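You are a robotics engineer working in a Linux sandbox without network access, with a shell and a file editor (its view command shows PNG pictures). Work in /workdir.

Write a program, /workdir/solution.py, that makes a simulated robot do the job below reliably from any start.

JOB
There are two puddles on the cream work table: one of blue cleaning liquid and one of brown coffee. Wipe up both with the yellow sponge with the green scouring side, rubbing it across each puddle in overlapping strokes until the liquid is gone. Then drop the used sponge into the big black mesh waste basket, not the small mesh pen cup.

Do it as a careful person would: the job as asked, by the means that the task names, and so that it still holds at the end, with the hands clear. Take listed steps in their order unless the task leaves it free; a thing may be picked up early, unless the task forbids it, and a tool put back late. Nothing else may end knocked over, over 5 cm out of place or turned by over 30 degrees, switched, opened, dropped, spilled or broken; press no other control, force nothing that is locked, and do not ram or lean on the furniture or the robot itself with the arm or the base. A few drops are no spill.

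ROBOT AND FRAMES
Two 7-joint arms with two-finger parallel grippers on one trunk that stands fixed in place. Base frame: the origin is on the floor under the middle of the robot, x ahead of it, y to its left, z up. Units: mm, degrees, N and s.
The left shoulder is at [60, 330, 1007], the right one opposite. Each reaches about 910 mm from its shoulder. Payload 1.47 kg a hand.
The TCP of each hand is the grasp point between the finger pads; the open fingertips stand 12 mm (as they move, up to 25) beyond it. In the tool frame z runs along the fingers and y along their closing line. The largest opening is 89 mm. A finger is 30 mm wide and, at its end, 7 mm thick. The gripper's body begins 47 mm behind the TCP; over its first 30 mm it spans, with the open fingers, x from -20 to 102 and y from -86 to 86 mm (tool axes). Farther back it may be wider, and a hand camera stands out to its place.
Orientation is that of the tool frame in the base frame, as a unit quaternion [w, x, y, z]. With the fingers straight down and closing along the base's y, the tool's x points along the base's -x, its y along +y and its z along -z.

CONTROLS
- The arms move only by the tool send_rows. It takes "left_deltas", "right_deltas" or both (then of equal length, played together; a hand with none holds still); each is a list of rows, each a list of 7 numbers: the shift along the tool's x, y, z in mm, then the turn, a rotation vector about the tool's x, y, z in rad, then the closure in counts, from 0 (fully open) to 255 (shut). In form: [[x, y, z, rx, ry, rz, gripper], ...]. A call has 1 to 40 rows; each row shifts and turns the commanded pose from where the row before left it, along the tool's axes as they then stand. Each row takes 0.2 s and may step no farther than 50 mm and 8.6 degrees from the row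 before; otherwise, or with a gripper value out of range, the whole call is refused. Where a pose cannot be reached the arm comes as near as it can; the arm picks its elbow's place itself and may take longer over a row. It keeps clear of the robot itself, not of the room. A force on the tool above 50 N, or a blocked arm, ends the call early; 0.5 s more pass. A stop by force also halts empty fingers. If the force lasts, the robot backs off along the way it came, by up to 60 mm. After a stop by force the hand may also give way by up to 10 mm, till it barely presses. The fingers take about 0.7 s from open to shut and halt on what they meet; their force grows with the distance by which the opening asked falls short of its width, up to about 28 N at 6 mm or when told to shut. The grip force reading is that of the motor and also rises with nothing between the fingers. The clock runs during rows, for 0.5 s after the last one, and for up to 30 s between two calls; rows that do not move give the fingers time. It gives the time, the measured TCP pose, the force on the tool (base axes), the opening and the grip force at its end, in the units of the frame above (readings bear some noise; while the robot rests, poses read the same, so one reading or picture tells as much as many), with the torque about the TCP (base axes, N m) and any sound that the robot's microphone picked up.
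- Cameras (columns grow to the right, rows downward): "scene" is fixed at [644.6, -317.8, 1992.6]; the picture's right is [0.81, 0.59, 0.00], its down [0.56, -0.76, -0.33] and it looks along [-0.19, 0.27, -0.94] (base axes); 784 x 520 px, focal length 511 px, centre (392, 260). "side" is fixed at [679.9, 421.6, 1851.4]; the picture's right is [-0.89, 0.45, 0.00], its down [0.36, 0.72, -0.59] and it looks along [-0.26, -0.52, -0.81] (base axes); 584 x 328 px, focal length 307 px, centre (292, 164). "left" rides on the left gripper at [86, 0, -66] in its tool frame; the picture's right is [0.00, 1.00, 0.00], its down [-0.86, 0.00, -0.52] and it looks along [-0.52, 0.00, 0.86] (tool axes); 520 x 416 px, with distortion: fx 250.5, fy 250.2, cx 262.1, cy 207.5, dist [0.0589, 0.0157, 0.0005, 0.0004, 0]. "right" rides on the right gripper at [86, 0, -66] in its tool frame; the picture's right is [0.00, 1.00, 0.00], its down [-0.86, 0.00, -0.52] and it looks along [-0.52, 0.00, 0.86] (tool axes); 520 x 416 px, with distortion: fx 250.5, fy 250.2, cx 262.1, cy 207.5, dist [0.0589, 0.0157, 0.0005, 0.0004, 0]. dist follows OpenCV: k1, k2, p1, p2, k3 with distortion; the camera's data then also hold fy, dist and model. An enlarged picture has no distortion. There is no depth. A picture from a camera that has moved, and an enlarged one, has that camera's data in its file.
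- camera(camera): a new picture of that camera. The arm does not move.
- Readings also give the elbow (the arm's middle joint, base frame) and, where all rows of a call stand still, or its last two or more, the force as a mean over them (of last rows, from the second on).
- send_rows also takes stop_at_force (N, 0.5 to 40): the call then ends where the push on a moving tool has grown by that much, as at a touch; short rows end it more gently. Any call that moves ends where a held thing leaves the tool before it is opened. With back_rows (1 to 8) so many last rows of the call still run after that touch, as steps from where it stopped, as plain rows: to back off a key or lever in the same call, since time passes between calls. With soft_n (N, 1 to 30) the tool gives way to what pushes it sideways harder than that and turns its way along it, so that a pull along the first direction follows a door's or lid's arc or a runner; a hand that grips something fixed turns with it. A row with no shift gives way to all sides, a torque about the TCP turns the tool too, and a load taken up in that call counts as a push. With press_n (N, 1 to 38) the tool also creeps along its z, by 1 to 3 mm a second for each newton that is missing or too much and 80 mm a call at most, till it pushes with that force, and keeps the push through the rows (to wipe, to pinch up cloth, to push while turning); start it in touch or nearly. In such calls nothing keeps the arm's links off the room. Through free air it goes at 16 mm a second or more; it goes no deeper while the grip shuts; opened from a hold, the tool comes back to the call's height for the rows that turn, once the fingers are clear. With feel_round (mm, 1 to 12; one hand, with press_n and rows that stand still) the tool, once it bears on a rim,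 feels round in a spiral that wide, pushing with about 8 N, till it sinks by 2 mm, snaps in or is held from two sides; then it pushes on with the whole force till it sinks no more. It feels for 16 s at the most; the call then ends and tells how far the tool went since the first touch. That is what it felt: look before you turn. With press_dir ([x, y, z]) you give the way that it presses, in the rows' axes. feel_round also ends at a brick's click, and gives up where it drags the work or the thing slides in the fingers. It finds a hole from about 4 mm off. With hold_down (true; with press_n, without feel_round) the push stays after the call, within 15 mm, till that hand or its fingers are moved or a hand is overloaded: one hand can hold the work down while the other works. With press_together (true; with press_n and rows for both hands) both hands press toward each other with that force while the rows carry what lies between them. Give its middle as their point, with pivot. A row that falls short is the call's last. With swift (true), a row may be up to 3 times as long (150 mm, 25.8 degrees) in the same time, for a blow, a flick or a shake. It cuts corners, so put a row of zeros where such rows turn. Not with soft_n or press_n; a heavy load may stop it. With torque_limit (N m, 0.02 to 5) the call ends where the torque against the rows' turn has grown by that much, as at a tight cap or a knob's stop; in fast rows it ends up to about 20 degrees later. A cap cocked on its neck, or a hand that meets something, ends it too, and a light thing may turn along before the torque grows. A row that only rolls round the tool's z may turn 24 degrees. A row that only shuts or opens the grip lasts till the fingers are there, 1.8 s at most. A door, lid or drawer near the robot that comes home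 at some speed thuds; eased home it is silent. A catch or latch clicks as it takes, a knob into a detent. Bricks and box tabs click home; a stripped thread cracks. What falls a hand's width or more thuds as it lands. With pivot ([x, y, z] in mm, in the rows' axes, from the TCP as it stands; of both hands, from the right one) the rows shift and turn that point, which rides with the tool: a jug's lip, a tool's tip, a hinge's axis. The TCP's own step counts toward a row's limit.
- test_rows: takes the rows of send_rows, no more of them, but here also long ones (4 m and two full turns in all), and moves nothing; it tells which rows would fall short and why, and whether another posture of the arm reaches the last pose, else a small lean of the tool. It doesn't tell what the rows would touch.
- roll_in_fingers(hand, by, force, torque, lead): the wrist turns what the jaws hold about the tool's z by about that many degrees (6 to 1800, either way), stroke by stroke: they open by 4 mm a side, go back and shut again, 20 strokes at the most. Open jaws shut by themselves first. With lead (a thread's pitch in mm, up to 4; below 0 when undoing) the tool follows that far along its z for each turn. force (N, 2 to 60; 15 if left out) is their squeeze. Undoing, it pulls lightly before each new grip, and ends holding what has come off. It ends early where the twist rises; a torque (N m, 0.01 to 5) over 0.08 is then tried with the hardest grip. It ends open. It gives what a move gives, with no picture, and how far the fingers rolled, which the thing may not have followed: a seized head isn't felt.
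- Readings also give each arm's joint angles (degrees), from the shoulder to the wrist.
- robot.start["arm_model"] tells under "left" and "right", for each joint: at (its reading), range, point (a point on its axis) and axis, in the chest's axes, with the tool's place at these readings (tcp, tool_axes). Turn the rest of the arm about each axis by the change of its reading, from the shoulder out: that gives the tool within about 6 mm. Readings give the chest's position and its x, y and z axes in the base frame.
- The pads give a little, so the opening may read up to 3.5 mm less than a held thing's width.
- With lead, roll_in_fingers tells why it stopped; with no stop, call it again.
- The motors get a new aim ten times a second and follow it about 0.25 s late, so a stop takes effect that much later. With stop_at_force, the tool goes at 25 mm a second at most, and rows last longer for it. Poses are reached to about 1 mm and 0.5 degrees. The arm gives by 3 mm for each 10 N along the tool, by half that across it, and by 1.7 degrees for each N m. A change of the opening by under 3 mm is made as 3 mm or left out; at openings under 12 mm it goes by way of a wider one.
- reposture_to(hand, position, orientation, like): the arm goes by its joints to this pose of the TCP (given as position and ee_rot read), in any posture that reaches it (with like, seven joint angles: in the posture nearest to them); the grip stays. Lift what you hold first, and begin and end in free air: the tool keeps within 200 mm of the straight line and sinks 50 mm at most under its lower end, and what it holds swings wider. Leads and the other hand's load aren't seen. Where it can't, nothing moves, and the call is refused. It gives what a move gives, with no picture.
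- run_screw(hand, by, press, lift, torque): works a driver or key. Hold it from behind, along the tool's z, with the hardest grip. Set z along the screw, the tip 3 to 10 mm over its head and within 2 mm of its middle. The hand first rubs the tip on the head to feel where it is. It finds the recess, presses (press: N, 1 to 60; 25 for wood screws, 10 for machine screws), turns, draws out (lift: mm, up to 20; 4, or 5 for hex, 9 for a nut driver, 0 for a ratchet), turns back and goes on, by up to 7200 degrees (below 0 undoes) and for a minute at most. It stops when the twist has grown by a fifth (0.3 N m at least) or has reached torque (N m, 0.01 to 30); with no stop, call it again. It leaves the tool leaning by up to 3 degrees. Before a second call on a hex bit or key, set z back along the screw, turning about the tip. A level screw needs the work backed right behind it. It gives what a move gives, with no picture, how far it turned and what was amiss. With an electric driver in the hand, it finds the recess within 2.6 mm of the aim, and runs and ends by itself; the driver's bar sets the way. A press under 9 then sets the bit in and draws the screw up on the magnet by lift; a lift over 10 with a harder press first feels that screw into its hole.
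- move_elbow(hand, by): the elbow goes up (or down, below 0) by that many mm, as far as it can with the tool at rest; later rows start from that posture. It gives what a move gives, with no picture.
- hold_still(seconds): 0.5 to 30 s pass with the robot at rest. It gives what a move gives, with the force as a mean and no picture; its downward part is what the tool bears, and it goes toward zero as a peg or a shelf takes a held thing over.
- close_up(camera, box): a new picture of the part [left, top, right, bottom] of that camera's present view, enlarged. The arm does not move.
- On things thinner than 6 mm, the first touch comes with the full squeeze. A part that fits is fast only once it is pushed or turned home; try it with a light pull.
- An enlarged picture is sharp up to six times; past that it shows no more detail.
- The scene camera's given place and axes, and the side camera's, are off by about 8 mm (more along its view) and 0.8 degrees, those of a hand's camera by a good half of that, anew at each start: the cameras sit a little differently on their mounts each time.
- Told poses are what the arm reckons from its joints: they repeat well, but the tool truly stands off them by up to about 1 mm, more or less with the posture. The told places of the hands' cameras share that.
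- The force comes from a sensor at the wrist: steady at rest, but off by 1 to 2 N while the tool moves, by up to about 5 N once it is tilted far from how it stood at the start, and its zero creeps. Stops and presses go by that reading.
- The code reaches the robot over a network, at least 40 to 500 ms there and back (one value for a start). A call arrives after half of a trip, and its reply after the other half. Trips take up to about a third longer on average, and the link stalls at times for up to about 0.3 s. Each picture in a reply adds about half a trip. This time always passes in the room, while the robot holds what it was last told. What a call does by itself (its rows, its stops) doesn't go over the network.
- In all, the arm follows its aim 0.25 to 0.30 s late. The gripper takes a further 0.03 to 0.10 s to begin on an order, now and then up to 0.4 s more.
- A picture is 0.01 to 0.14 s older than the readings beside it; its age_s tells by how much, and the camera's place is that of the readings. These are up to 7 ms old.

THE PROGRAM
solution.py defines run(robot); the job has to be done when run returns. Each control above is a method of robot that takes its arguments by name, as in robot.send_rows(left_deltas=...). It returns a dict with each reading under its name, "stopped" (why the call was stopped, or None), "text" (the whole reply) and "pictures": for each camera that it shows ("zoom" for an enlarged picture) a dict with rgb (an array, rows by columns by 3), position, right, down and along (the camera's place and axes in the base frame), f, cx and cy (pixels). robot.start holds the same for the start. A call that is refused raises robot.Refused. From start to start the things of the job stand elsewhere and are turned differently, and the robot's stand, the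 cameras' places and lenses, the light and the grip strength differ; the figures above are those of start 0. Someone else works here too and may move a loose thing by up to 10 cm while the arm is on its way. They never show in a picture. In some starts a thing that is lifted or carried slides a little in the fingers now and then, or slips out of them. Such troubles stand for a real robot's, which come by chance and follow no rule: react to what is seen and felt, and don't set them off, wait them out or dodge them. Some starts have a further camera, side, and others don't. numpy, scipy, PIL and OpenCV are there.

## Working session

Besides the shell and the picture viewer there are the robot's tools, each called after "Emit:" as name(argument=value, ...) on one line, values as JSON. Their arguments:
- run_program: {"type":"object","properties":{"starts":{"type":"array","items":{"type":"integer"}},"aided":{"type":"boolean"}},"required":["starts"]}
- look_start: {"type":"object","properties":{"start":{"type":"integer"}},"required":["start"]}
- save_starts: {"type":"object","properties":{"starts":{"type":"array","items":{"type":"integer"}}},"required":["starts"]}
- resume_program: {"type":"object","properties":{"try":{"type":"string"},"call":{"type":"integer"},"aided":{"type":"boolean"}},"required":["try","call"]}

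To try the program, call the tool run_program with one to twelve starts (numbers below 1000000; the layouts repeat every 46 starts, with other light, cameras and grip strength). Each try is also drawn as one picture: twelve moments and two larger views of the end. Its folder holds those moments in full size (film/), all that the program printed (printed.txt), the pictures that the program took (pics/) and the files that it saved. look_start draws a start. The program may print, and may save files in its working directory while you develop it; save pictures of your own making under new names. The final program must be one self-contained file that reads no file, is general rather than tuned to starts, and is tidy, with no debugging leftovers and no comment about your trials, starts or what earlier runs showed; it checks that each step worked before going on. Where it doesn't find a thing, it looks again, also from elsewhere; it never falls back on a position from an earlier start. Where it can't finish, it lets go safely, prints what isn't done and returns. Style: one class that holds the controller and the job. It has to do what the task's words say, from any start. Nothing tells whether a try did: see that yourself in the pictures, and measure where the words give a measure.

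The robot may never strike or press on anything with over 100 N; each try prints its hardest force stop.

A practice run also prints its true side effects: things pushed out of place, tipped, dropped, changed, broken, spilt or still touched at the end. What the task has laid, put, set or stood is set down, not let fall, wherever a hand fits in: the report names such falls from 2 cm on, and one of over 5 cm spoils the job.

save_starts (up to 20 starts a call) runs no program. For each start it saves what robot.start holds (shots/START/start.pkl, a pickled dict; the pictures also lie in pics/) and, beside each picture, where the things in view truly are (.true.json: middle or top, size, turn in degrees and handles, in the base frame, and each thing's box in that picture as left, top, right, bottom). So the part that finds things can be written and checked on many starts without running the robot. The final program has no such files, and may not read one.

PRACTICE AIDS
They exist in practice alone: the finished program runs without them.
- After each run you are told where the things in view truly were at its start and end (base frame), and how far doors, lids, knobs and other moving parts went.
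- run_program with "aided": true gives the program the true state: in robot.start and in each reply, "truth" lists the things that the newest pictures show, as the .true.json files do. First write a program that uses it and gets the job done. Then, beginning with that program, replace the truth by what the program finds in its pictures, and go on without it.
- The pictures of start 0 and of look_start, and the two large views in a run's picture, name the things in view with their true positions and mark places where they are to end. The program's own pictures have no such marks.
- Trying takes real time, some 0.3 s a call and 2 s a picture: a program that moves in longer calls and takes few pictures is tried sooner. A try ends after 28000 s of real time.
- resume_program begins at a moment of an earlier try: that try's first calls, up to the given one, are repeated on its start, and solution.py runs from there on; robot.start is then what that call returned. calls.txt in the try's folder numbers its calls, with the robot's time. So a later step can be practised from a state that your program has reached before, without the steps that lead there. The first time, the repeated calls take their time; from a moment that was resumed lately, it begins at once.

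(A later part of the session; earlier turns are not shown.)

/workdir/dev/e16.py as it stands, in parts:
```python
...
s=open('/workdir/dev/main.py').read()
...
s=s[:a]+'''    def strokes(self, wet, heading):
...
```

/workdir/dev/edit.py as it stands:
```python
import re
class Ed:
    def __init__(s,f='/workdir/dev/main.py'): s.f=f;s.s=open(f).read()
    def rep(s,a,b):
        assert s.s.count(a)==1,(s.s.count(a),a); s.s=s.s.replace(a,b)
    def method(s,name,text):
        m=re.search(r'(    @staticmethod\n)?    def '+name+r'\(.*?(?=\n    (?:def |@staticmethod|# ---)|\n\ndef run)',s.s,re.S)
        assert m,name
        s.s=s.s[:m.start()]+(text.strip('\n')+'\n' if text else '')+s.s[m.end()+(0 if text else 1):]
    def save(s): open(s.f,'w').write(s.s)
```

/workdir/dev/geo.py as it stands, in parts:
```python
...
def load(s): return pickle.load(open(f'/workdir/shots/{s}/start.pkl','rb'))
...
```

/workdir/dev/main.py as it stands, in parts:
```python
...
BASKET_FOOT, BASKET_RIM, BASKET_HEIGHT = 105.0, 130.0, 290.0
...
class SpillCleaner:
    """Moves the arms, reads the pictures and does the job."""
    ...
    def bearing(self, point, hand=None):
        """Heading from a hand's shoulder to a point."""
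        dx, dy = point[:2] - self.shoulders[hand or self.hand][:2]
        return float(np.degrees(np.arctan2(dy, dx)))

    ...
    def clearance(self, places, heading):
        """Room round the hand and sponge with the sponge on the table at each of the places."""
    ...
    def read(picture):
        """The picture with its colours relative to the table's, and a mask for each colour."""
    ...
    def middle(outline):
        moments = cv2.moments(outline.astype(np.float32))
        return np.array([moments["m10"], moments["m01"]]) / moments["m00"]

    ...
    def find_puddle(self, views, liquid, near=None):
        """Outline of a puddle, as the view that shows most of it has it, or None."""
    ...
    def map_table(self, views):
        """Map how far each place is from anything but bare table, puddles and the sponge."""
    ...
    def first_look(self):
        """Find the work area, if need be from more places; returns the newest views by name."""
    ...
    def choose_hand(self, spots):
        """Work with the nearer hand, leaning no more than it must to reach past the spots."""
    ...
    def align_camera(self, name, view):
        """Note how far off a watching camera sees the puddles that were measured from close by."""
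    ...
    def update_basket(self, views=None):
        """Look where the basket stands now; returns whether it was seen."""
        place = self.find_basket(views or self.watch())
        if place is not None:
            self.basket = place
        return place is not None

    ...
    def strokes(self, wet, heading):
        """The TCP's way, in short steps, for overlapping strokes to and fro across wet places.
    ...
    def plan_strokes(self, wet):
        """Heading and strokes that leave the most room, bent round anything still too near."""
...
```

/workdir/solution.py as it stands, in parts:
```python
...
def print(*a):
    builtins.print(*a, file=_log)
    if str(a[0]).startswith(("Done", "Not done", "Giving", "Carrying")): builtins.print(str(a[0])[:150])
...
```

Emit:
run_program(starts=[22,24,27,30])

```text
start 22: the program ran to its end; ended at 124 s after 61 calls; force stops 0; side effects: none; picture: runs/019_start22/film.png
truly, at the start (base frame, mm): sponge middle [621.0, 204.0, 863.0]; waste paper basket middle [640.0, -200.0, 992.0], turned -90.0 degrees
truly, at the end (base frame, mm): sponge middle [684.0, -211.0, 867.0]; waste paper basket middle [640.0, -200.0, 992.0], turned -90.0 degrees; red fine liner middle [807.0, -15.0, 917.0], turned -90.0 degrees; blue fine liner middle [807.0, -43.0, 917.0], turned -90.0 degrees; pen stand middle [805.0, -85.0, 879.0], turned -90.0 degrees
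truly, parts that move: third right small parts cabinet drawer slides from 0 (shut) to 125 (open) mm: 0 at the start, 0 to 0 on the way, 0 at the end; second right small parts cabinet drawer slides from 0 (shut) to 125 (open) mm: 0 at the start, 0 to 0 on the way, 0 at the end; second third small parts cabinet drawer slides from 0 (shut) to 125 (open) mm: 0 at the start, 0 to 0 on the way, 0 at the end; ink pad lid turns from 0 (shut) to 170 (open) degrees: -0 at the start, -0 to -0 on the way, -0 at the end; plot key slides from 0 (shut) to 3 (open) mm: -0 at the start, -0 to -0 on the way, -0 at the end; bottom right small parts cabinet drawer slides from 0 (shut) to 125 (open) mm: 0 at the start, 0 to 0 on the way, 0 at the end; stop key slides from 0 (shut) to 3 (open) mm: -0 at the start, -0 to -0 on the way, -0 at the end; pen key slides from 0 (shut) to 3 (open) mm: -0 at the start, -0 to -0 on the way, -0 at the end
Done.

start 24: the program ran to its end; ended at 119 s after 61 calls; force stops 0; side effects: none; picture: runs/019_start24/film.png
truly, at the start (base frame, mm): sponge middle [527.0, 151.0, 863.0]; waste paper basket middle [556.0, -292.0, 992.0], turned -9.0 degrees
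truly, at the end (base frame, mm): sponge middle [553.0, -296.0, 867.0]; waste paper basket middle [556.0, -292.0, 992.0], turned -9.0 degrees; red fine liner middle [757.0, -115.0, 917.0], turned -90.0 degrees; blue fine liner middle [757.0, -143.0, 917.0], turned -90.0 degrees; hex key middle [719.0, 315.0, 849.0], turned -88.0 degrees
truly, parts that move: third right small parts cabinet drawer slides from 0 (shut) to 125 (open) mm: 0 at the start, 0 to 0 on the way, 0 at the end; second right small parts cabinet drawer slides from 0 (shut) to 125 (open) mm: 0 at the start, 0 to 0 on the way, 0 at the end; ink pad lid turns from 0 (shut) to 170 (open) degrees: -0 at the start, -0 to -0 on the way, -0 at the end; plot key slides from 0 (shut) to 3 (open) mm: -0 at the start, -0 to -0 on the way, -0 at the end; bottom right small parts cabinet drawer slides from 0 (shut) to 125 (open) mm: 0 at the start, 0 to 0 on the way, 0 at the end; stop key slides from 0 (shut) to 3 (open) mm: -0 at the start, -0 to -0 on the way, -0 at the end; pen key slides from 0 (shut) to 3 (open) mm: -0 at the start, -0 to -0 on the way, -0 at the end; park key slides from 0 (shut) to 3 (open) mm: -0 at the start, -0 to -0 on the way, -0 at the end
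Done.

start 27: the program ran to its end; ended at 129 s after 61 calls; force stops 0; side effects: none; picture: runs/019_start27/film.png
truly, at the start (base frame, mm): sponge middle [643.0, 318.0, 863.0]; waste paper basket middle [614.0, -132.0, 992.0], turned 93.0 degrees
truly, at the end (base frame, mm): sponge middle [578.0, -111.0, 867.0]; waste paper basket middle [614.0, -132.0, 992.0], turned 93.0 degrees; red fine liner middle [807.0, -15.0, 917.0], turned -90.0 degrees; top right small parts cabinet drawer middle [1035.0, 404.0, 1095.0], slid to 0.0 (shut 0.0, open 125.0); blue fine liner middle [807.0, -43.0, 917.0], turned -90.0 degrees; hex key middle [769.0, 415.0, 849.0], turned -88.0 degrees
truly, parts that move: top right small parts cabinet drawer slides from 0 (shut) to 125 (open) mm: 0 at the start, 0 to 0 on the way, 0 at the end; second right small parts cabinet drawer slides from 0 (shut) to 125 (open) mm: 0 at the start, 0 to 0 on the way, 0 at the end; third right small parts cabinet drawer slides from 0 (shut) to 125 (open) mm: 0 at the start, 0 to 0 on the way, 0 at the end; bottom right small parts cabinet drawer slides from 0 (shut) to 125 (open) mm: 0 at the start, 0 to 0 on the way, 0 at the end; bottom third small parts cabinet drawer slides from 0 (shut) to 125 (open) mm: 0 at the start, 0 to 0 on the way, 0 at the end; ink pad lid turns from 0 (shut) to 170 (open) degrees: -0 at the start, -0 to -0 on the way, -0 at the end; plot key slides from 0 (shut) to 3 (open) mm: -0 at the start, -0 to -0 on the way, -0 at the end; stop key slides from 0 (shut) to 3 (open) mm: -0 at the start, -0 to -0 on the way, -0 at the end
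Done.

start 30: the program ran to its end; ended at 128 s after 61 calls; force stops 0; side effects: none; picture: runs/019_start30/film.png
truly, at the start (base frame, mm): sponge middle [573.0, 214.0, 863.0]; waste paper basket middle [590.0, -200.0, 992.0], turned -90.0 degrees
truly, at the end (base frame, mm): sponge middle [616.0, -242.0, 867.0]; waste paper basket middle [590.0, -200.0, 992.0], turned -90.0 degrees; red fine liner middle [757.0, -15.0, 917.0], turned -90.0 degrees; blue fine liner middle [757.0, -43.0, 917.0], turned -90.0 degrees; pen stand middle [755.0, -85.0, 879.0], turned -90.0 degrees; top right small parts cabinet drawer middle [985.0, 404.0, 1095.0], slid to 0.0 (shut 0.0, open 125.0)
truly, parts that move: top right small parts cabinet drawer slides from 0 (shut) to 125 (open) mm: 0 at the start, 0 to 0 on the way, 0 at the end; second right small parts cabinet drawer slides from 0 (shut) to 125 (open) mm: 0 at the start, 0 to 0 on the way, 0 at the end; top third small parts cabinet drawer slides from 0 (shut) to 125 (open) mm: 0 at the start, 0 to 0 on the way, 0 at the end; third right small parts cabinet drawer slides from 0 (shut) to 125 (open) mm: 0 at the start, 0 to 0 on the way, 0 at the end; ink pad lid turns from 0 (shut) to 170 (open) degrees: -0 at the start, -0 to -0 on the way, -0 at the end; plot key slides from 0 (shut) to 3 (open) mm: -0 at the start, -0 to -0 on the way, -0 at the end; bottom right small parts cabinet drawer slides from 0 (shut) to 125 (open) mm: 0 at the start, 0 to 0 on the way, 0 at the end; stop key slides from 0 (shut) to 3 (open) mm: -0 at the start, -0 to -0 on the way, -0 at the end
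Done.
```

```bash
cd /workdir && grep -h -E "plan heading|in hand" runs/019_*/log.txt | cut -c1-120; python dev/drops.py bc '019_*'
```

```text
   plan heading -83 bearing -23 n 131 clear 29 basket 43
   in hand: area 23035 iou 0.979 g 6.6
   plan heading -8 bearing -8 n 111 clear 32 basket 223
   in hand: area 22797 iou 0.975 g 5.9
   in hand: area 22626 iou 0.961 g 6.3
   plan heading -81 bearing -33 n 135 clear 31 basket 31
   in hand: area 20848 iou 0.951 g 6.8
   plan heading -9 bearing -17 n 111 clear 29 basket 226
   in hand: area 20649 iou 0.968 g 6.3
   in hand: area 20325 iou 0.931 g 6.4
   plan heading -55 bearing -23 n 131 clear 12 basket 12
   in hand: area 23139 iou 0.972 g 5.7
   plan heading -8 bearing -8 n 111 clear 30 basket 155
   in hand: area 23053 iou 0.976 g 6.5
   in hand: area 22998 iou 0.962 g 6.4
   plan heading -81 bearing -25 n 131 clear 29 basket 37
   in hand: area 21783 iou 0.990 g 6.9
   plan heading -5 bearing -9 n 111 clear 32 basket 223
   in hand: area 21360 iou 0.967 g 6.9
   in hand: area 20138 iou 0.905 g 6.5
```

View /workdir/view/a.png

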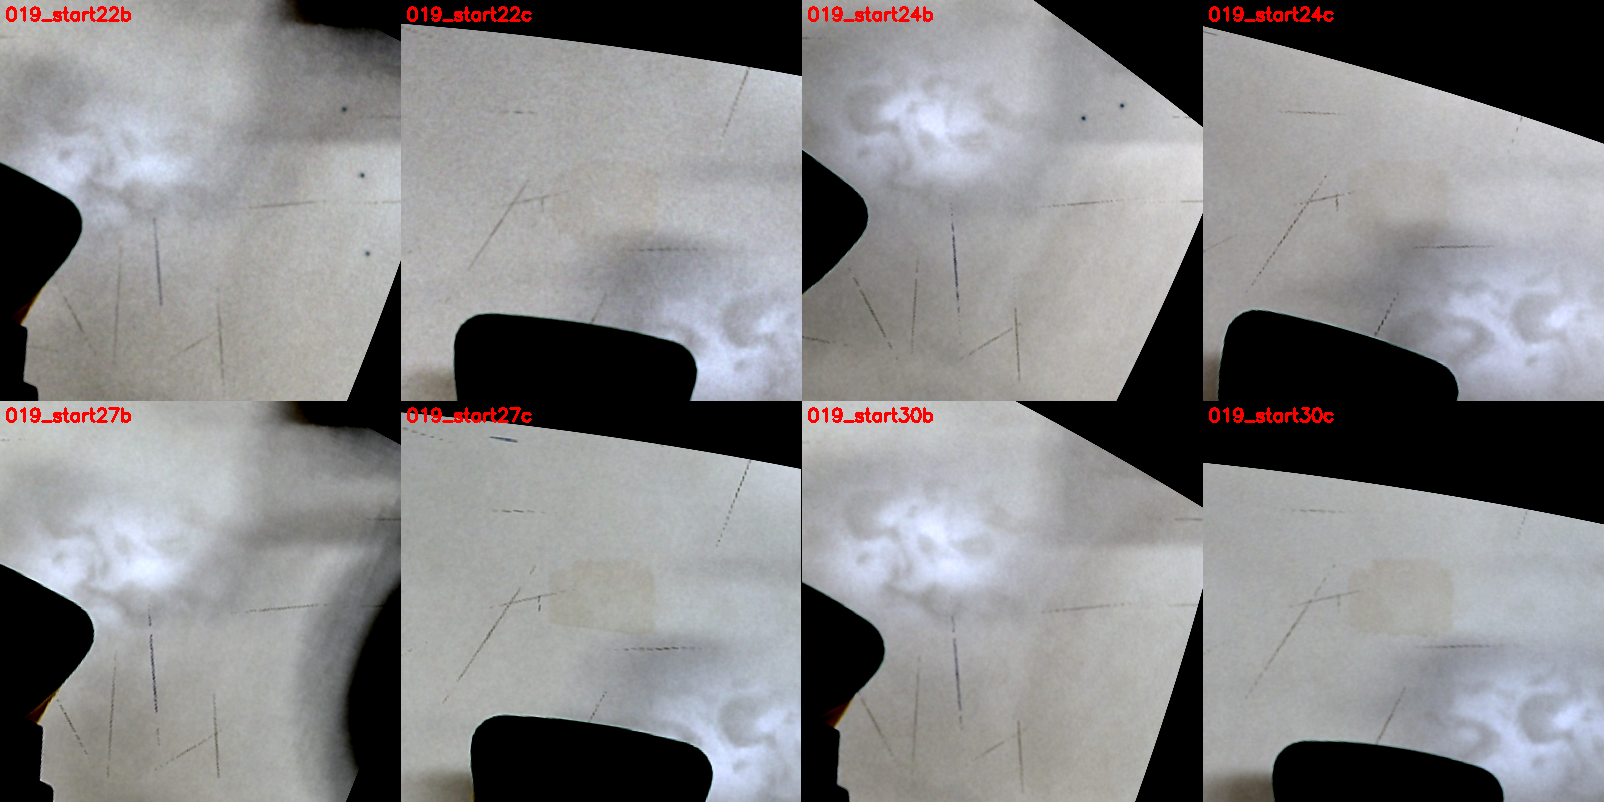

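```bash
cd /workdir && cp dev/main.py solution.py && cat > dev/t13.py <<'EOF'
import sys,glob,json,cv2,numpy as np,os,time
sys.path.insert(0,'/workdir/dev')
import main, main_v4
from geo import load
class R: pass
def pic(f):
    d=json.load(open(f[:-4]+'.json'))
    d={k:(np.array(v) if isinstance(v,list) else v) for k,v in d.items()}
    d['rgb']=cv2.imread(f)[:,:,::-1].copy(); return d
seen=set()
for run in sum([sorted(glob.glob('/workdir/runs/'+a)) for a in sys.argv[1:]],[]):
    k=int(run.split('start')[1])%46
    if k in seen: continue
    seen.add(k)
    out=[]
    for M in (main_v4,main):
        r=R(); r.start=load(0)
        r.start['pictures']={os.path.basename(f)[4:-4]:pic(f) for f in glob.glob(run+'/pics/000_*.png')}
        c=M.SpillCleaner(r); w=c.first_look(); c.table=847.
        c.choose_hand([c.middle(o) for o in c.puddles.values()])
        v=[c.read(pic(f)) for f in sorted(glob.glob(run+'/pics/*_left.png'))[1:3]]
        for q in M.LIQUIDS: c.puddles[q]=c.find_puddle(v,q,c.middle(c.puddles[q]))
        w={n:x for n,x in w.items() if n in('scene','side')}
        for n,x in w.items(): c.align_camera(n,x)
        c.map_table(v); c.update_basket(w)
        for q in M.LIQUIDS:
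            t=time.time(); h,p=c.plan_strokes(c.puddles[q]); t=time.time()-t
            raw=c.strokes(c.puddles[q],h)
            out.append(f'{h-c.bearing(c.middle(c.puddles[q])):4.0f} c{c.clearance(p,h).min():3.0f} bend{np.linalg.norm(p-raw,axis=1).max():3.0f}')
    print(f'{k:2d}',' | '.join(out),f'{t:.1f}s')
EOF
python dev/t13.py '017_*' '007_*' '008_*' '009_*' '005_*'
```

```text
20  -44 c 32 bend  0 |   -0 c 34 bend  0 |  -48 c 24 bend  0 |    8 c 31 bend  0 0.2s
21   36 c 28 bend  0 |   -0 c 41 bend  0 |  -52 c 22 bend  0 |   -0 c 31 bend  0 0.1s
22   36 c 29 bend  0 |    0 c 41 bend  0 |  -60 c 29 bend  0 |    0 c 32 bend  0 0.2s
23  -48 c 33 bend  0 |    0 c 37 bend  0 |  -56 c 32 bend  0 |    4 c 31 bend  0 0.2s
24  -40 c 30 bend  0 |   -0 c 30 bend  0 |  -48 c 30 bend  0 |   12 c 33 bend  0 0.2s
25  -40 c 30 bend  0 |   -0 c 31 bend  0 |  -48 c 28 bend  0 |    8 c 30 bend  0 0.2s
26  -40 c 30 bend  0 |    0 c 34 bend  0 |  -48 c 30 bend  0 |    8 c 33 bend  0 0.2s
27  -28 c 13 bend  5 |    0 c 41 bend  0 |  -28 c 12 bend 15 |    0 c 30 bend  0 0.2s
28  -44 c 32 bend  0 |   -0 c 36 bend  0 |  -52 c 32 bend  0 |    4 c 30 bend  0 0.2s
29  -36 c 32 bend  0 |   -0 c 34 bend  0 |  -44 c 30 bend  0 |    8 c 33 bend  0 0.1s
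30   40 c 30 bend  0 |   -0 c 39 bend  0 |  -52 c 26 bend  0 |    4 c 31 bend  0 0.2s
31  -40 c 30 bend  0 |    0 c 32 bend  0 |  -48 c 30 bend  0 |    8 c 31 bend  0 0.1s
 1  -44 c 34 bend  0 |   -0 c 37 bend  0 |  -48 c 30 bend  0 |    4 c 30 bend  0 0.1s
 2  -44 c 30 bend  0 |    0 c 35 bend  0 |  -52 c 30 bend  0 |    4 c 30 bend  0 0.1s
 3  -40 c 32 bend  0 |    0 c 30 bend  0 |  -44 c 24 bend  0 |    8 c 31 bend  0 0.1s
 4  -36 c 30 bend  0 |   -0 c 31 bend  0 |  -44 c 30 bend  0 |    8 c 31 bend  0 0.1s
 5  -40 c 29 bend  0 |    0 c 38 bend  0 |  -40 c 17 bend  0 |    4 c 32 bend  0 0.2s
 6    4 c 24 bend  0 |   -0 c 36 bend  0 |  -48 c 32 bend  0 |    4 c 31 bend  0 0.2s
 8   44 c 30 bend  0 |    0 c 40 bend  0 |  -52 c 29 bend  0 |    4 c 32 bend  0 0.1s
 9  -40 c 32 bend  0 |    0 c 36 bend  0 |  -48 c 32 bend  0 |    4 c 31 bend  0 0.1s
11  -44 c 30 bend  0 |   -0 c 37 bend  0 |  -52 c 30 bend  0 |    4 c 31 bend  0 0.1s
12   -4 c 13 bend  0 |   -0 c 40 bend  0 |    4 c 12 bend  9 |    4 c 32 bend  0 0.1s
13  -40 c 30 bend  0 |   -0 c 31 bend  0 |  -40 c 19 bend  0 |    8 c 30 bend  0 0.2s
14   40 c 31 bend  0 |    0 c 38 bend  0 |  -52 c 30 bend  0 |    4 c 33 bend  0 0.2s
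15   40 c 20 bend  0 |    4 c 33 bend  0 |    4 c 12 bend  9 |   12 c 31 bend  0 0.2s
17  -40 c 32 bend  0 |    0 c 32 bend  0 |  -48 c 29 bend  0 |    8 c 31 bend  0 0.2s
18  -44 c 29 bend  0 |   -0 c 34 bend  0 |  -48 c 21 bend  0 |    8 c 31 bend  0 0.1s
19  -44 c 31 bend  0 |   -0 c 34 bend  0 |  -52 c 28 bend  0 |    8 c 32 bend  0 0.1s
 0   32 c 18 bend  0 |   -0 c 35 bend  0 |    0 c 12 bend  6 |    8 c 31 bend  0 0.1s
10  -48 c 32 bend  0 |    0 c 38 bend  0 |  -56 c 30 bend  0 |    4 c 31 bend  0 0.1s
 7  -40 c 27 bend  0 |   -0 c 35 bend  0 |  -40 c 18 bend  0 |    8 c 32 bend  0 0.1s
16   40 c 29 bend  0 |    0 c 41 bend  0 |  -56 c 29 bend  0 |    0 c 30 bend  0 0.1s
```

```bash
cd /workdir && python - <<'EOF'
import sys; sys.path.insert(0,'dev')
from edit import Ed
e=Ed()
a=e.s.index("# The way of working."); b=e.s.index("class SpillCleaner")
e.s=e.s[:a]+'''# The way of working.
LEANS = (25.0, 30.0, 35.0, 40.0)
SQUEEZE = 0.68            # share of its width that the sponge is pinched to
GRIP_BEHIND = 4.0         # TCP behind the sponge's middle
TIP_GAP = 7.0             # fingertips above the sponge's underside
PRESS = 6.0               # push on the table while rubbing
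LANE_STEP = 15.0          # largest sideways step between strokes
OVERHANGS = (12.0, 32.0)  # of the sponge past a puddle's sides, in the first and the last sweeps
STROKE_STEP = 14.0        # length of one row of a stroke
CARRY = 85.0              # heights of the TCP above the table
HOVER = 140.0
SURVEY = BASKET_HEIGHT + 50.0
DROP = BASKET_HEIGHT + 90.0
MARGIN = 12.0             # least room kept between the hand and the basket
MAP_CELL, MAP_HALF = 2.0, 500.0
MAX_ROUNDS = 4            # of strokes for one puddle
MAX_SETBACKS = 10


'''+e.s[b:]
e.save()
EOF
awk 'length>100' dev/main.py; sed -n '/def strokes/,/def plan_strokes/p' dev/main.py; cp dev/main.py solution.py; cp dev/main.py dev/main_v5.py; md5sum solution.py
```

```text
    def strokes(self, wet, heading):
        """The TCP's way, in short steps, for overlapping strokes to and fro across wet places.

        Each sweep begins on the dry table before them and works from one side to the middle,
        so that no liquid is pushed outward. Two wider sweeps then take up what was smeared.
        """
        axes = np.array(self.axes(heading))
        low, high = np.min(wet @ axes.T, axis=0), np.max(wet @ axes.T, axis=0)
        length, width = np.clip(high - low, 50.0, 110.0)
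        near = -(length + SPONGE_LENGTH) / 2 - 8.0
        corners = []
        for overhang, side in product(OVERHANGS, (1, -1)):
            far = length / 2 + overhang - 25.0
            outer = max((width - SPONGE_WIDTH) / 2 + overhang, LANE_STEP)
            pairs = int(np.ceil((outer / LANE_STEP + 1) / 2))
            for out, back in np.linspace(side * outer, 0.0, 2 * pairs).reshape(-1, 2):
                corners += [(near, out), (far, out), (far, back), (near, back)]
        path = [corners[0]]
        for start, end in zip(corners, corners[1:]):
            count = int(np.ceil(np.linalg.norm(np.subtract(end, start)) / STROKE_STEP))
            path += list(np.linspace(start, end, count + 1)[1:])
        return (np.array(path) + (low + high) / 2) @ axes

    def plan_strokes(self, wet):
a6d13557b2b18f15cafbc28bbb34e980  solution.py
```

Emit:
run_program(starts=[322,327,329,334,337,73,69,71,74,77])

```text
start 322: the program ran to its end; ended at 123 s after 61 calls; force stops 0; side effects: none; picture: runs/020_start322/film.png
truly, at the start (base frame, mm): sponge middle [443.0, 40.0, 863.0]; waste paper basket middle [534.0, -218.0, 992.0], turned -92.0 degrees
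truly, at the end (base frame, mm): sponge middle [545.0, -232.0, 867.0]; waste paper basket middle [534.0, -218.0, 992.0], turned -92.0 degrees; red fine liner middle [707.0, -65.0, 917.0], turned -90.0 degrees; blue fine liner middle [707.0, -93.0, 917.0], turned -90.0 degrees; second right small parts cabinet drawer middle [935.0, 354.0, 1022.0], slid to 0.0 (shut 0.0, open 125.0); pen stand middle [705.0, -135.0, 879.0], turned -90.0 degrees; hex key middle [669.0, 365.0, 849.0], turned -88.0 degrees; rubber stamp middle [915.0, 145.0, 886.0], turned -87.0 degrees
truly, parts that move: second right small parts cabinet drawer slides from 0 (shut) to 125 (open) mm: 0 at the start, 0 to 0 on the way, 0 at the end; third right small parts cabinet drawer slides from 0 (shut) to 125 (open) mm: 0 at the start, 0 to 0 on the way, 0 at the end; plot key slides from 0 (shut) to 3 (open) mm: -0 at the start, -0 to -0 on the way, -0 at the end; ink pad lid turns from 0 (shut) to 170 (open) degrees: -0 at the start, -0 to -0 on the way, -0 at the end; stop key slides from 0 (shut) to 3 (open) mm: -0 at the start, -0 to -0 on the way, -0 at the end; pen key slides from 0 (shut) to 3 (open) mm: -0 at the start, -0 to -0 on the way, -0 at the end; bottom right small parts cabinet drawer slides from 0 (shut) to 125 (open) mm: 0 at the start, 0 to 0 on the way, 0 at the end; third third small parts cabinet drawer slides from 0 (shut) to 125 (open) mm: 0 at the start, 0 to 0 on the way, 0 at the end
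Done.

start 327: the program ran to its end; ended at 116 s after 61 calls; force stops 0; side effects: none; picture: runs/020_start327/film.png
truly, at the start (base frame, mm): sponge middle [519.0, 430.0, 863.0]; waste paper basket middle [590.0, -250.0, 992.0], turned -90.0 degrees
truly, at the end (base frame, mm): sponge middle [594.0, -257.0, 867.0]; waste paper basket middle [590.0, -250.0, 992.0], turned -90.0 degrees; red fine liner middle [757.0, -65.0, 917.0], turned -90.0 degrees; blue fine liner middle [757.0, -93.0, 917.0], turned -90.0 degrees; top right small parts cabinet drawer middle [985.0, 354.0, 1095.0], slid to 0.0 (shut 0.0, open 125.0); pen stand middle [755.0, -135.0, 879.0], turned -90.0 degrees
truly, parts that move: top right small parts cabinet drawer slides from 0 (shut) to 125 (open) mm: 0 at the start, 0 to 0 on the way, 0 at the end; second right small parts cabinet drawer slides from 0 (shut) to 125 (open) mm: 0 at the start, 0 to 0 on the way, 0 at the end; top third small parts cabinet drawer slides from 0 (shut) to 125 (open) mm: 0 at the start, 0 to 0 on the way, 0 at the end; ink pad lid turns from 0 (shut) to 170 (open) degrees: -0 at the start, -0 to -0 on the way, -0 at the end; plot key slides from 0 (shut) to 3 (open) mm: -0 at the start, -0 to -0 on the way, -0 at the end; bottom right small parts cabinet drawer slides from 0 (shut) to 125 (open) mm: 0 at the start, 0 to 0 on the way, 0 at the end; stop key slides from 0 (shut) to 3 (open) mm: -0 at the start, -0 to -0 on the way, -0 at the end; pen key slides from 0 (shut) to 3 (open) mm: -0 at the start, -0 to -0 on the way, -0 at the end
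Done.

start 329: the program ran to its end; ended at 143 s after 61 calls; force stops 0; side effects: none; picture: runs/020_start329/film.png
truly, at the start (base frame, mm): sponge middle [545.0, 155.0, 863.0]; waste paper basket middle [536.0, -238.0, 992.0], turned -2.0 degrees
truly, at the end (base frame, mm): sponge middle [536.0, -256.0, 867.0]; waste paper basket middle [536.0, -238.0, 992.0], turned -2.0 degrees; red fine liner middle [707.0, -65.0, 917.0], turned -90.0 degrees; blue fine liner middle [707.0, -93.0, 917.0], turned -90.0 degrees; pen stand middle [705.0, -135.0, 879.0], turned -90.0 degrees; second right small parts cabinet drawer middle [935.0, 355.0, 1022.0], slid to 0.0 (shut 0.0, open 125.0)
truly, parts that move: second right small parts cabinet drawer slides from 0 (shut) to 125 (open) mm: 0 at the start, 0 to 0 on the way, 0 at the end; third right small parts cabinet drawer slides from 0 (shut) to 125 (open) mm: 0 at the start, 0 to 0 on the way, 0 at the end; second third small parts cabinet drawer slides from 0 (shut) to 125 (open) mm: 0 at the start, 0 to 0 on the way, 0 at the end; ink pad lid turns from 0 (shut) to 170 (open) degrees: -0 at the start, -0 to -0 on the way, -0 at the end; bottom right small parts cabinet drawer slides from 0 (shut) to 125 (open) mm: 0 at the start, 0 to 0 on the way, 0 at the end; plot key slides from 0 (shut) to 3 (open) mm: -0 at the start, -0 to -0 on the way, -0 at the end; stop key slides from 0 (shut) to 3 (open) mm: -0 at the start, -0 to -0 on the way, -0 at the end; pen key slides from 0 (shut) to 3 (open) mm: -0 at the start, -0 to -0 on the way, -0 at the end
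Done.

start 334: the program ran to its end; ended at 135 s after 61 calls; force stops 0; side effects: none; picture: runs/020_start334/film.png
truly, at the start (base frame, mm): sponge middle [531.0, 203.0, 863.0]; waste paper basket middle [567.0, -156.0, 992.0], turned 175.0 degrees
truly, at the end (base frame, mm): sponge middle [587.0, -163.0, 867.0]; waste paper basket middle [567.0, -156.0, 992.0], turned 175.0 degrees; red fine liner middle [757.0, -15.0, 917.0], turned -90.0 degrees; blue fine liner middle [757.0, -43.0, 917.0], turned -90.0 degrees; top right small parts cabinet drawer middle [985.0, 404.0, 1095.0], slid to 0.0 (shut 0.0, open 125.0); second right small parts cabinet drawer middle [985.0, 404.0, 1022.0], slid to 0.0 (shut 0.0, open 125.0); pen stand middle [755.0, -85.0, 879.0], turned -90.0 degrees; hex key middle [719.0, 415.0, 849.0], turned -88.0 degrees
truly, parts that move: top right small parts cabinet drawer slides from 0 (shut) to 125 (open) mm: 0 at the start, 0 to 0 on the way, 0 at the end; second right small parts cabinet drawer slides from 0 (shut) to 125 (open) mm: 0 at the start, 0 to 0 on the way, 0 at the end; top third small parts cabinet drawer slides from 0 (shut) to 125 (open) mm: 0 at the start, 0 to 0 on the way, 0 at the end; ink pad lid turns from 0 (shut) to 170 (open) degrees: -0 at the start, -0 to -0 on the way, -0 at the end; plot key slides from 0 (shut) to 3 (open) mm: -0 at the start, -0 to -0 on the way, -0 at the end; stop key slides from 0 (shut) to 3 (open) mm: -0 at the start, -0 to -0 on the way, -0 at the end; third right small parts cabinet drawer slides from 0 (shut) to 125 (open) mm: 0 at the start, 0 to 0 on the way, 0 at the end; bottom right small parts cabinet drawer slides from 0 (shut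) to 125 (open) mm: 0 at the start, 0 to 0 on the way, 0 at the end
Done.

start 337: the program ran to its end; ended at 119 s after 61 calls; force stops 0; side effects: none; picture: runs/020_start337/film.png
truly, at the start (base frame, mm): sponge middle [490.0, 267.0, 863.0]; waste paper basket middle [544.0, -274.0, 992.0], turned -3.0 degrees
truly, at the end (base frame, mm): sponge middle [560.0, -309.0, 867.0]; waste paper basket middle [544.0, -274.0, 992.0], turned -3.0 degrees; red fine liner middle [707.0, -115.0, 917.0], turned -90.0 degrees; blue fine liner middle [707.0, -143.0, 917.0], turned -90.0 degrees; top right small parts cabinet drawer middle [935.0, 305.0, 1095.0], slid to 0.0 (shut 0.0, open 125.0); second right small parts cabinet drawer middle [935.0, 305.0, 1022.0], slid to 0.0 (shut 0.0, open 125.0); hex key middle [669.0, 315.0, 849.0], turned -88.0 degrees
truly, parts that move: top right small parts cabinet drawer slides from 0 (shut) to 125 (open) mm: 0 at the start, 0 to 0 on the way, 0 at the end; second right small parts cabinet drawer slides from 0 (shut) to 125 (open) mm: 0 at the start, 0 to 0 on the way, 0 at the end; ink pad lid turns from 0 (shut) to 170 (open) degrees: -0 at the start, -0 to -0 on the way, -0 at the end; plot key slides from 0 (shut) to 3 (open) mm: -0 at the start, -0 to -0 on the way, -0 at the end; stop key slides from 0 (shut) to 3 (open) mm: -0 at the start, -0 to -0 on the way, -0 at the end; third right small parts cabinet drawer slides from 0 (shut) to 125 (open) mm: 0 at the start, 0 to 0 on the way, 0 at the end; bottom right small parts cabinet drawer slides from 0 (shut) to 125 (open) mm: 0 at the start, 0 to 0 on the way, 0 at the end; third third small parts cabinet drawer slides from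 0 (shut) to 125 (open) mm: 0 at the start, 0 to 0 on the way, 0 at the end
Done.

start 73: the program ran to its end; ended at 117 s after 61 calls; force stops 0; side effects: none; picture: runs/020_start73/film.png
truly, at the start (base frame, mm): sponge middle [643.0, 318.0, 863.0]; waste paper basket middle [614.0, -132.0, 992.0], turned 93.0 degrees
truly, at the end (base frame, mm): sponge middle [597.0, -149.0, 867.0]; waste paper basket middle [614.0, -132.0, 992.0], turned 93.0 degrees; red fine liner middle [807.0, -15.0, 917.0], turned -90.0 degrees; blue fine liner middle [807.0, -43.0, 917.0], turned -90.0 degrees; top right small parts cabinet drawer middle [1035.0, 404.0, 1095.0], slid to 0.0 (shut 0.0, open 125.0); hex key middle [769.0, 415.0, 849.0], turned -88.0 degrees; second right small parts cabinet drawer middle [1035.0, 404.0, 1022.0], slid to 0.0 (shut 0.0, open 125.0)
truly, parts that move: top right small parts cabinet drawer slides from 0 (shut) to 125 (open) mm: 0 at the start, 0 to 0 on the way, 0 at the end; second right small parts cabinet drawer slides from 0 (shut) to 125 (open) mm: 0 at the start, 0 to 0 on the way, 0 at the end; top third small parts cabinet drawer slides from 0 (shut) to 125 (open) mm: 0 at the start, 0 to 0 on the way, 0 at the end; third right small parts cabinet drawer slides from 0 (shut) to 125 (open) mm: 0 at the start, 0 to 0 on the way, 0 at the end; bottom right small parts cabinet drawer slides from 0 (shut) to 125 (open) mm: 0 at the start, 0 to 0 on the way, 0 at the end; second third small parts cabinet drawer slides from 0 (shut) to 125 (open) mm: 0 at the start, 0 to 0 on the way, 0 at the end; third third small parts cabinet drawer slides from 0 (shut) to 125 (open) mm: 0 at the start, 0 to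 0 on the way, 0 at the end; bottom third small parts cabinet drawer slides from 0 (shut) to 125 (open) mm: 0 at the start, 0 to 0 on the way, 0 at the end
Done.

start 69: the program ran to its end; ended at 117 s after 61 calls; force stops 0; side effects: none; picture: runs/020_start69/film.png
truly, at the start (base frame, mm): sponge middle [560.0, 274.0, 863.0]; waste paper basket middle [604.0, -231.0, 992.0], turned 1.0 degrees
truly, at the end (base frame, mm): sponge middle [619.0, -229.0, 867.0]; waste paper basket middle [604.0, -231.0, 992.0], turned 1.0 degrees; red fine liner middle [807.0, -65.0, 917.0], turned -90.0 degrees; blue fine liner middle [807.0, -93.0, 917.0], turned -90.0 degrees; nut middle [992.0, 334.0, 1082.0], turned -50.0 degrees; top right small parts cabinet drawer middle [1035.0, 354.0, 1095.0], slid to 0.0 (shut 0.0, open 125.0); hex key middle [769.0, 365.0, 849.0], turned -88.0 degrees; pen stand middle [805.0, -135.0, 879.0], turned -90.0 degrees
truly, parts that move: top right small parts cabinet drawer slides from 0 (shut) to 125 (open) mm: 0 at the start, 0 to 0 on the way, 0 at the end; second right small parts cabinet drawer slides from 0 (shut) to 125 (open) mm: 0 at the start, 0 to 0 on the way, 0 at the end; top third small parts cabinet drawer slides from 0 (shut) to 125 (open) mm: 0 at the start, 0 to 0 on the way, 0 at the end; ink pad lid turns from 0 (shut) to 170 (open) degrees: -0 at the start, -0 to -0 on the way, -0 at the end; third right small parts cabinet drawer slides from 0 (shut) to 125 (open) mm: 0 at the start, 0 to 0 on the way, 0 at the end; plot key slides from 0 (shut) to 3 (open) mm: -0 at the start, -0 to -0 on the way, -0 at the end; bottom right small parts cabinet drawer slides from 0 (shut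) to 125 (open) mm: 0 at the start, 0 to 0 on the way, 0 at the end; stop key slides from 0 (shut) to 3 (open) mm: -0 at the start, -0 to -0 on the way, -0 at the end
Done.

start 71: the program ran to its end; ended at 118 s after 61 calls; force stops 0; side effects: none; picture: runs/020_start71/film.png
truly, at the start (base frame, mm): sponge middle [570.0, 104.0, 863.0]; waste paper basket middle [575.0, -368.0, 992.0], turned -3.0 degrees
truly, at the end (base frame, mm): sponge middle [600.0, -413.0, 867.0]; waste paper basket middle [575.0, -368.0, 992.0], turned -3.0 degrees; red fine liner middle [757.0, -115.0, 917.0], turned -90.0 degrees; blue fine liner middle [757.0, -143.0, 917.0], turned -90.0 degrees; pen stand middle [755.0, -185.0, 879.0], turned -90.0 degrees
truly, parts that move: second right small parts cabinet drawer slides from 0 (shut) to 125 (open) mm: 0 at the start, 0 to 0 on the way, 0 at the end; third right small parts cabinet drawer slides from 0 (shut) to 125 (open) mm: 0 at the start, 0 to 0 on the way, 0 at the end; ink pad lid turns from 0 (shut) to 170 (open) degrees: -0 at the start, -0 to -0 on the way, -0 at the end; plot key slides from 0 (shut) to 3 (open) mm: -0 at the start, -0 to -0 on the way, -0 at the end; bottom right small parts cabinet drawer slides from 0 (shut) to 125 (open) mm: 0 at the start, 0 to 0 on the way, 0 at the end; stop key slides from 0 (shut) to 3 (open) mm: -0 at the start, -0 to -0 on the way, -0 at the end; pen key slides from 0 (shut) to 3 (open) mm: -0 at the start, -0 to -0 on the way, -0 at the end; park key slides from 0 (shut) to 3 (open) mm: -0 at the start, -0 to -0 on the way, -0 at the end
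Done.

start 74: the program ran to its end; ended at 120 s after 61 calls; force stops 0; side effects: none; picture: runs/020_start74/film.png
truly, at the start (base frame, mm): sponge middle [682.0, 337.0, 863.0]; waste paper basket middle [640.0, -250.0, 992.0], turned -90.0 degrees
truly, at the end (base frame, mm): sponge middle [633.0, -252.0, 867.0]; waste paper basket middle [640.0, -250.0, 992.0], turned -90.0 degrees; red fine liner middle [807.0, -65.0, 917.0], turned -90.0 degrees; blue fine liner middle [807.0, -93.0, 917.0], turned -90.0 degrees; top right small parts cabinet drawer middle [1035.0, 354.0, 1095.0], slid to 0.0 (shut 0.0, open 125.0); hex key middle [769.0, 365.0, 849.0], turned -88.0 degrees
truly, parts that move: top right small parts cabinet drawer slides from 0 (shut) to 125 (open) mm: 0 at the start, 0 to 0 on the way, 0 at the end; second right small parts cabinet drawer slides from 0 (shut) to 125 (open) mm: 0 at the start, 0 to 0 on the way, 0 at the end; top third small parts cabinet drawer slides from 0 (shut) to 125 (open) mm: 0 at the start, 0 to 0 on the way, 0 at the end; third right small parts cabinet drawer slides from 0 (shut) to 125 (open) mm: 0 at the start, 0 to 0 on the way, 0 at the end; bottom right small parts cabinet drawer slides from 0 (shut) to 125 (open) mm: 0 at the start, 0 to 0 on the way, 0 at the end; second third small parts cabinet drawer slides from 0 (shut) to 125 (open) mm: 0 at the start, 0 to 0 on the way, 0 at the end; third third small parts cabinet drawer slides from 0 (shut) to 125 (open) mm: 0 at the start, 0 to 0 on the way, 0 at the end; bottom third small parts cabinet drawer slides from 0 (shut) to 125 (open) mm: 0 at the start, 0 to 0 on the way, 0 at the end
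Done.

start 77: the program ran to its end; ended at 124 s after 61 calls; force stops 0; side effects: none; picture: runs/020_start77/film.png
truly, at the start (base frame, mm): sponge middle [520.0, 257.0, 863.0]; waste paper basket middle [590.0, -300.0, 992.0], turned -90.0 degrees
truly, at the end (base frame, mm): sponge middle [598.0, -325.0, 867.0]; waste paper basket middle [590.0, -300.0, 992.0], turned -90.0 degrees; red fine liner middle [757.0, -115.0, 917.0], turned -90.0 degrees; blue fine liner middle [757.0, -143.0, 917.0], turned -90.0 degrees; top right small parts cabinet drawer middle [985.0, 304.0, 1095.0], slid to 0.0 (shut 0.0, open 125.0); pen stand middle [755.0, -185.0, 879.0], turned -90.0 degrees
truly, parts that move: top right small parts cabinet drawer slides from 0 (shut) to 125 (open) mm: 0 at the start, 0 to 0 on the way, 0 at the end; second right small parts cabinet drawer slides from 0 (shut) to 125 (open) mm: 0 at the start, 0 to 0 on the way, 0 at the end; top third small parts cabinet drawer slides from 0 (shut) to 125 (open) mm: 0 at the start, 0 to 0 on the way, 0 at the end; third right small parts cabinet drawer slides from 0 (shut) to 125 (open) mm: 0 at the start, 0 to 0 on the way, 0 at the end; ink pad lid turns from 0 (shut) to 170 (open) degrees: -0 at the start, -0 to -0 on the way, -0 at the end; plot key slides from 0 (shut) to 3 (open) mm: -0 at the start, -0 to -0 on the way, -0 at the end; bottom right small parts cabinet drawer slides from 0 (shut) to 125 (open) mm: 0 at the start, 0 to 0 on the way, 0 at the end; stop key slides from 0 (shut) to 3 (open) mm: -0 at the start, -0 to -0 on the way, -0 at the end
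Done.
```

```bash
cd /workdir && python dev/drops.py b '020_*'
```

```text
(no output)
```

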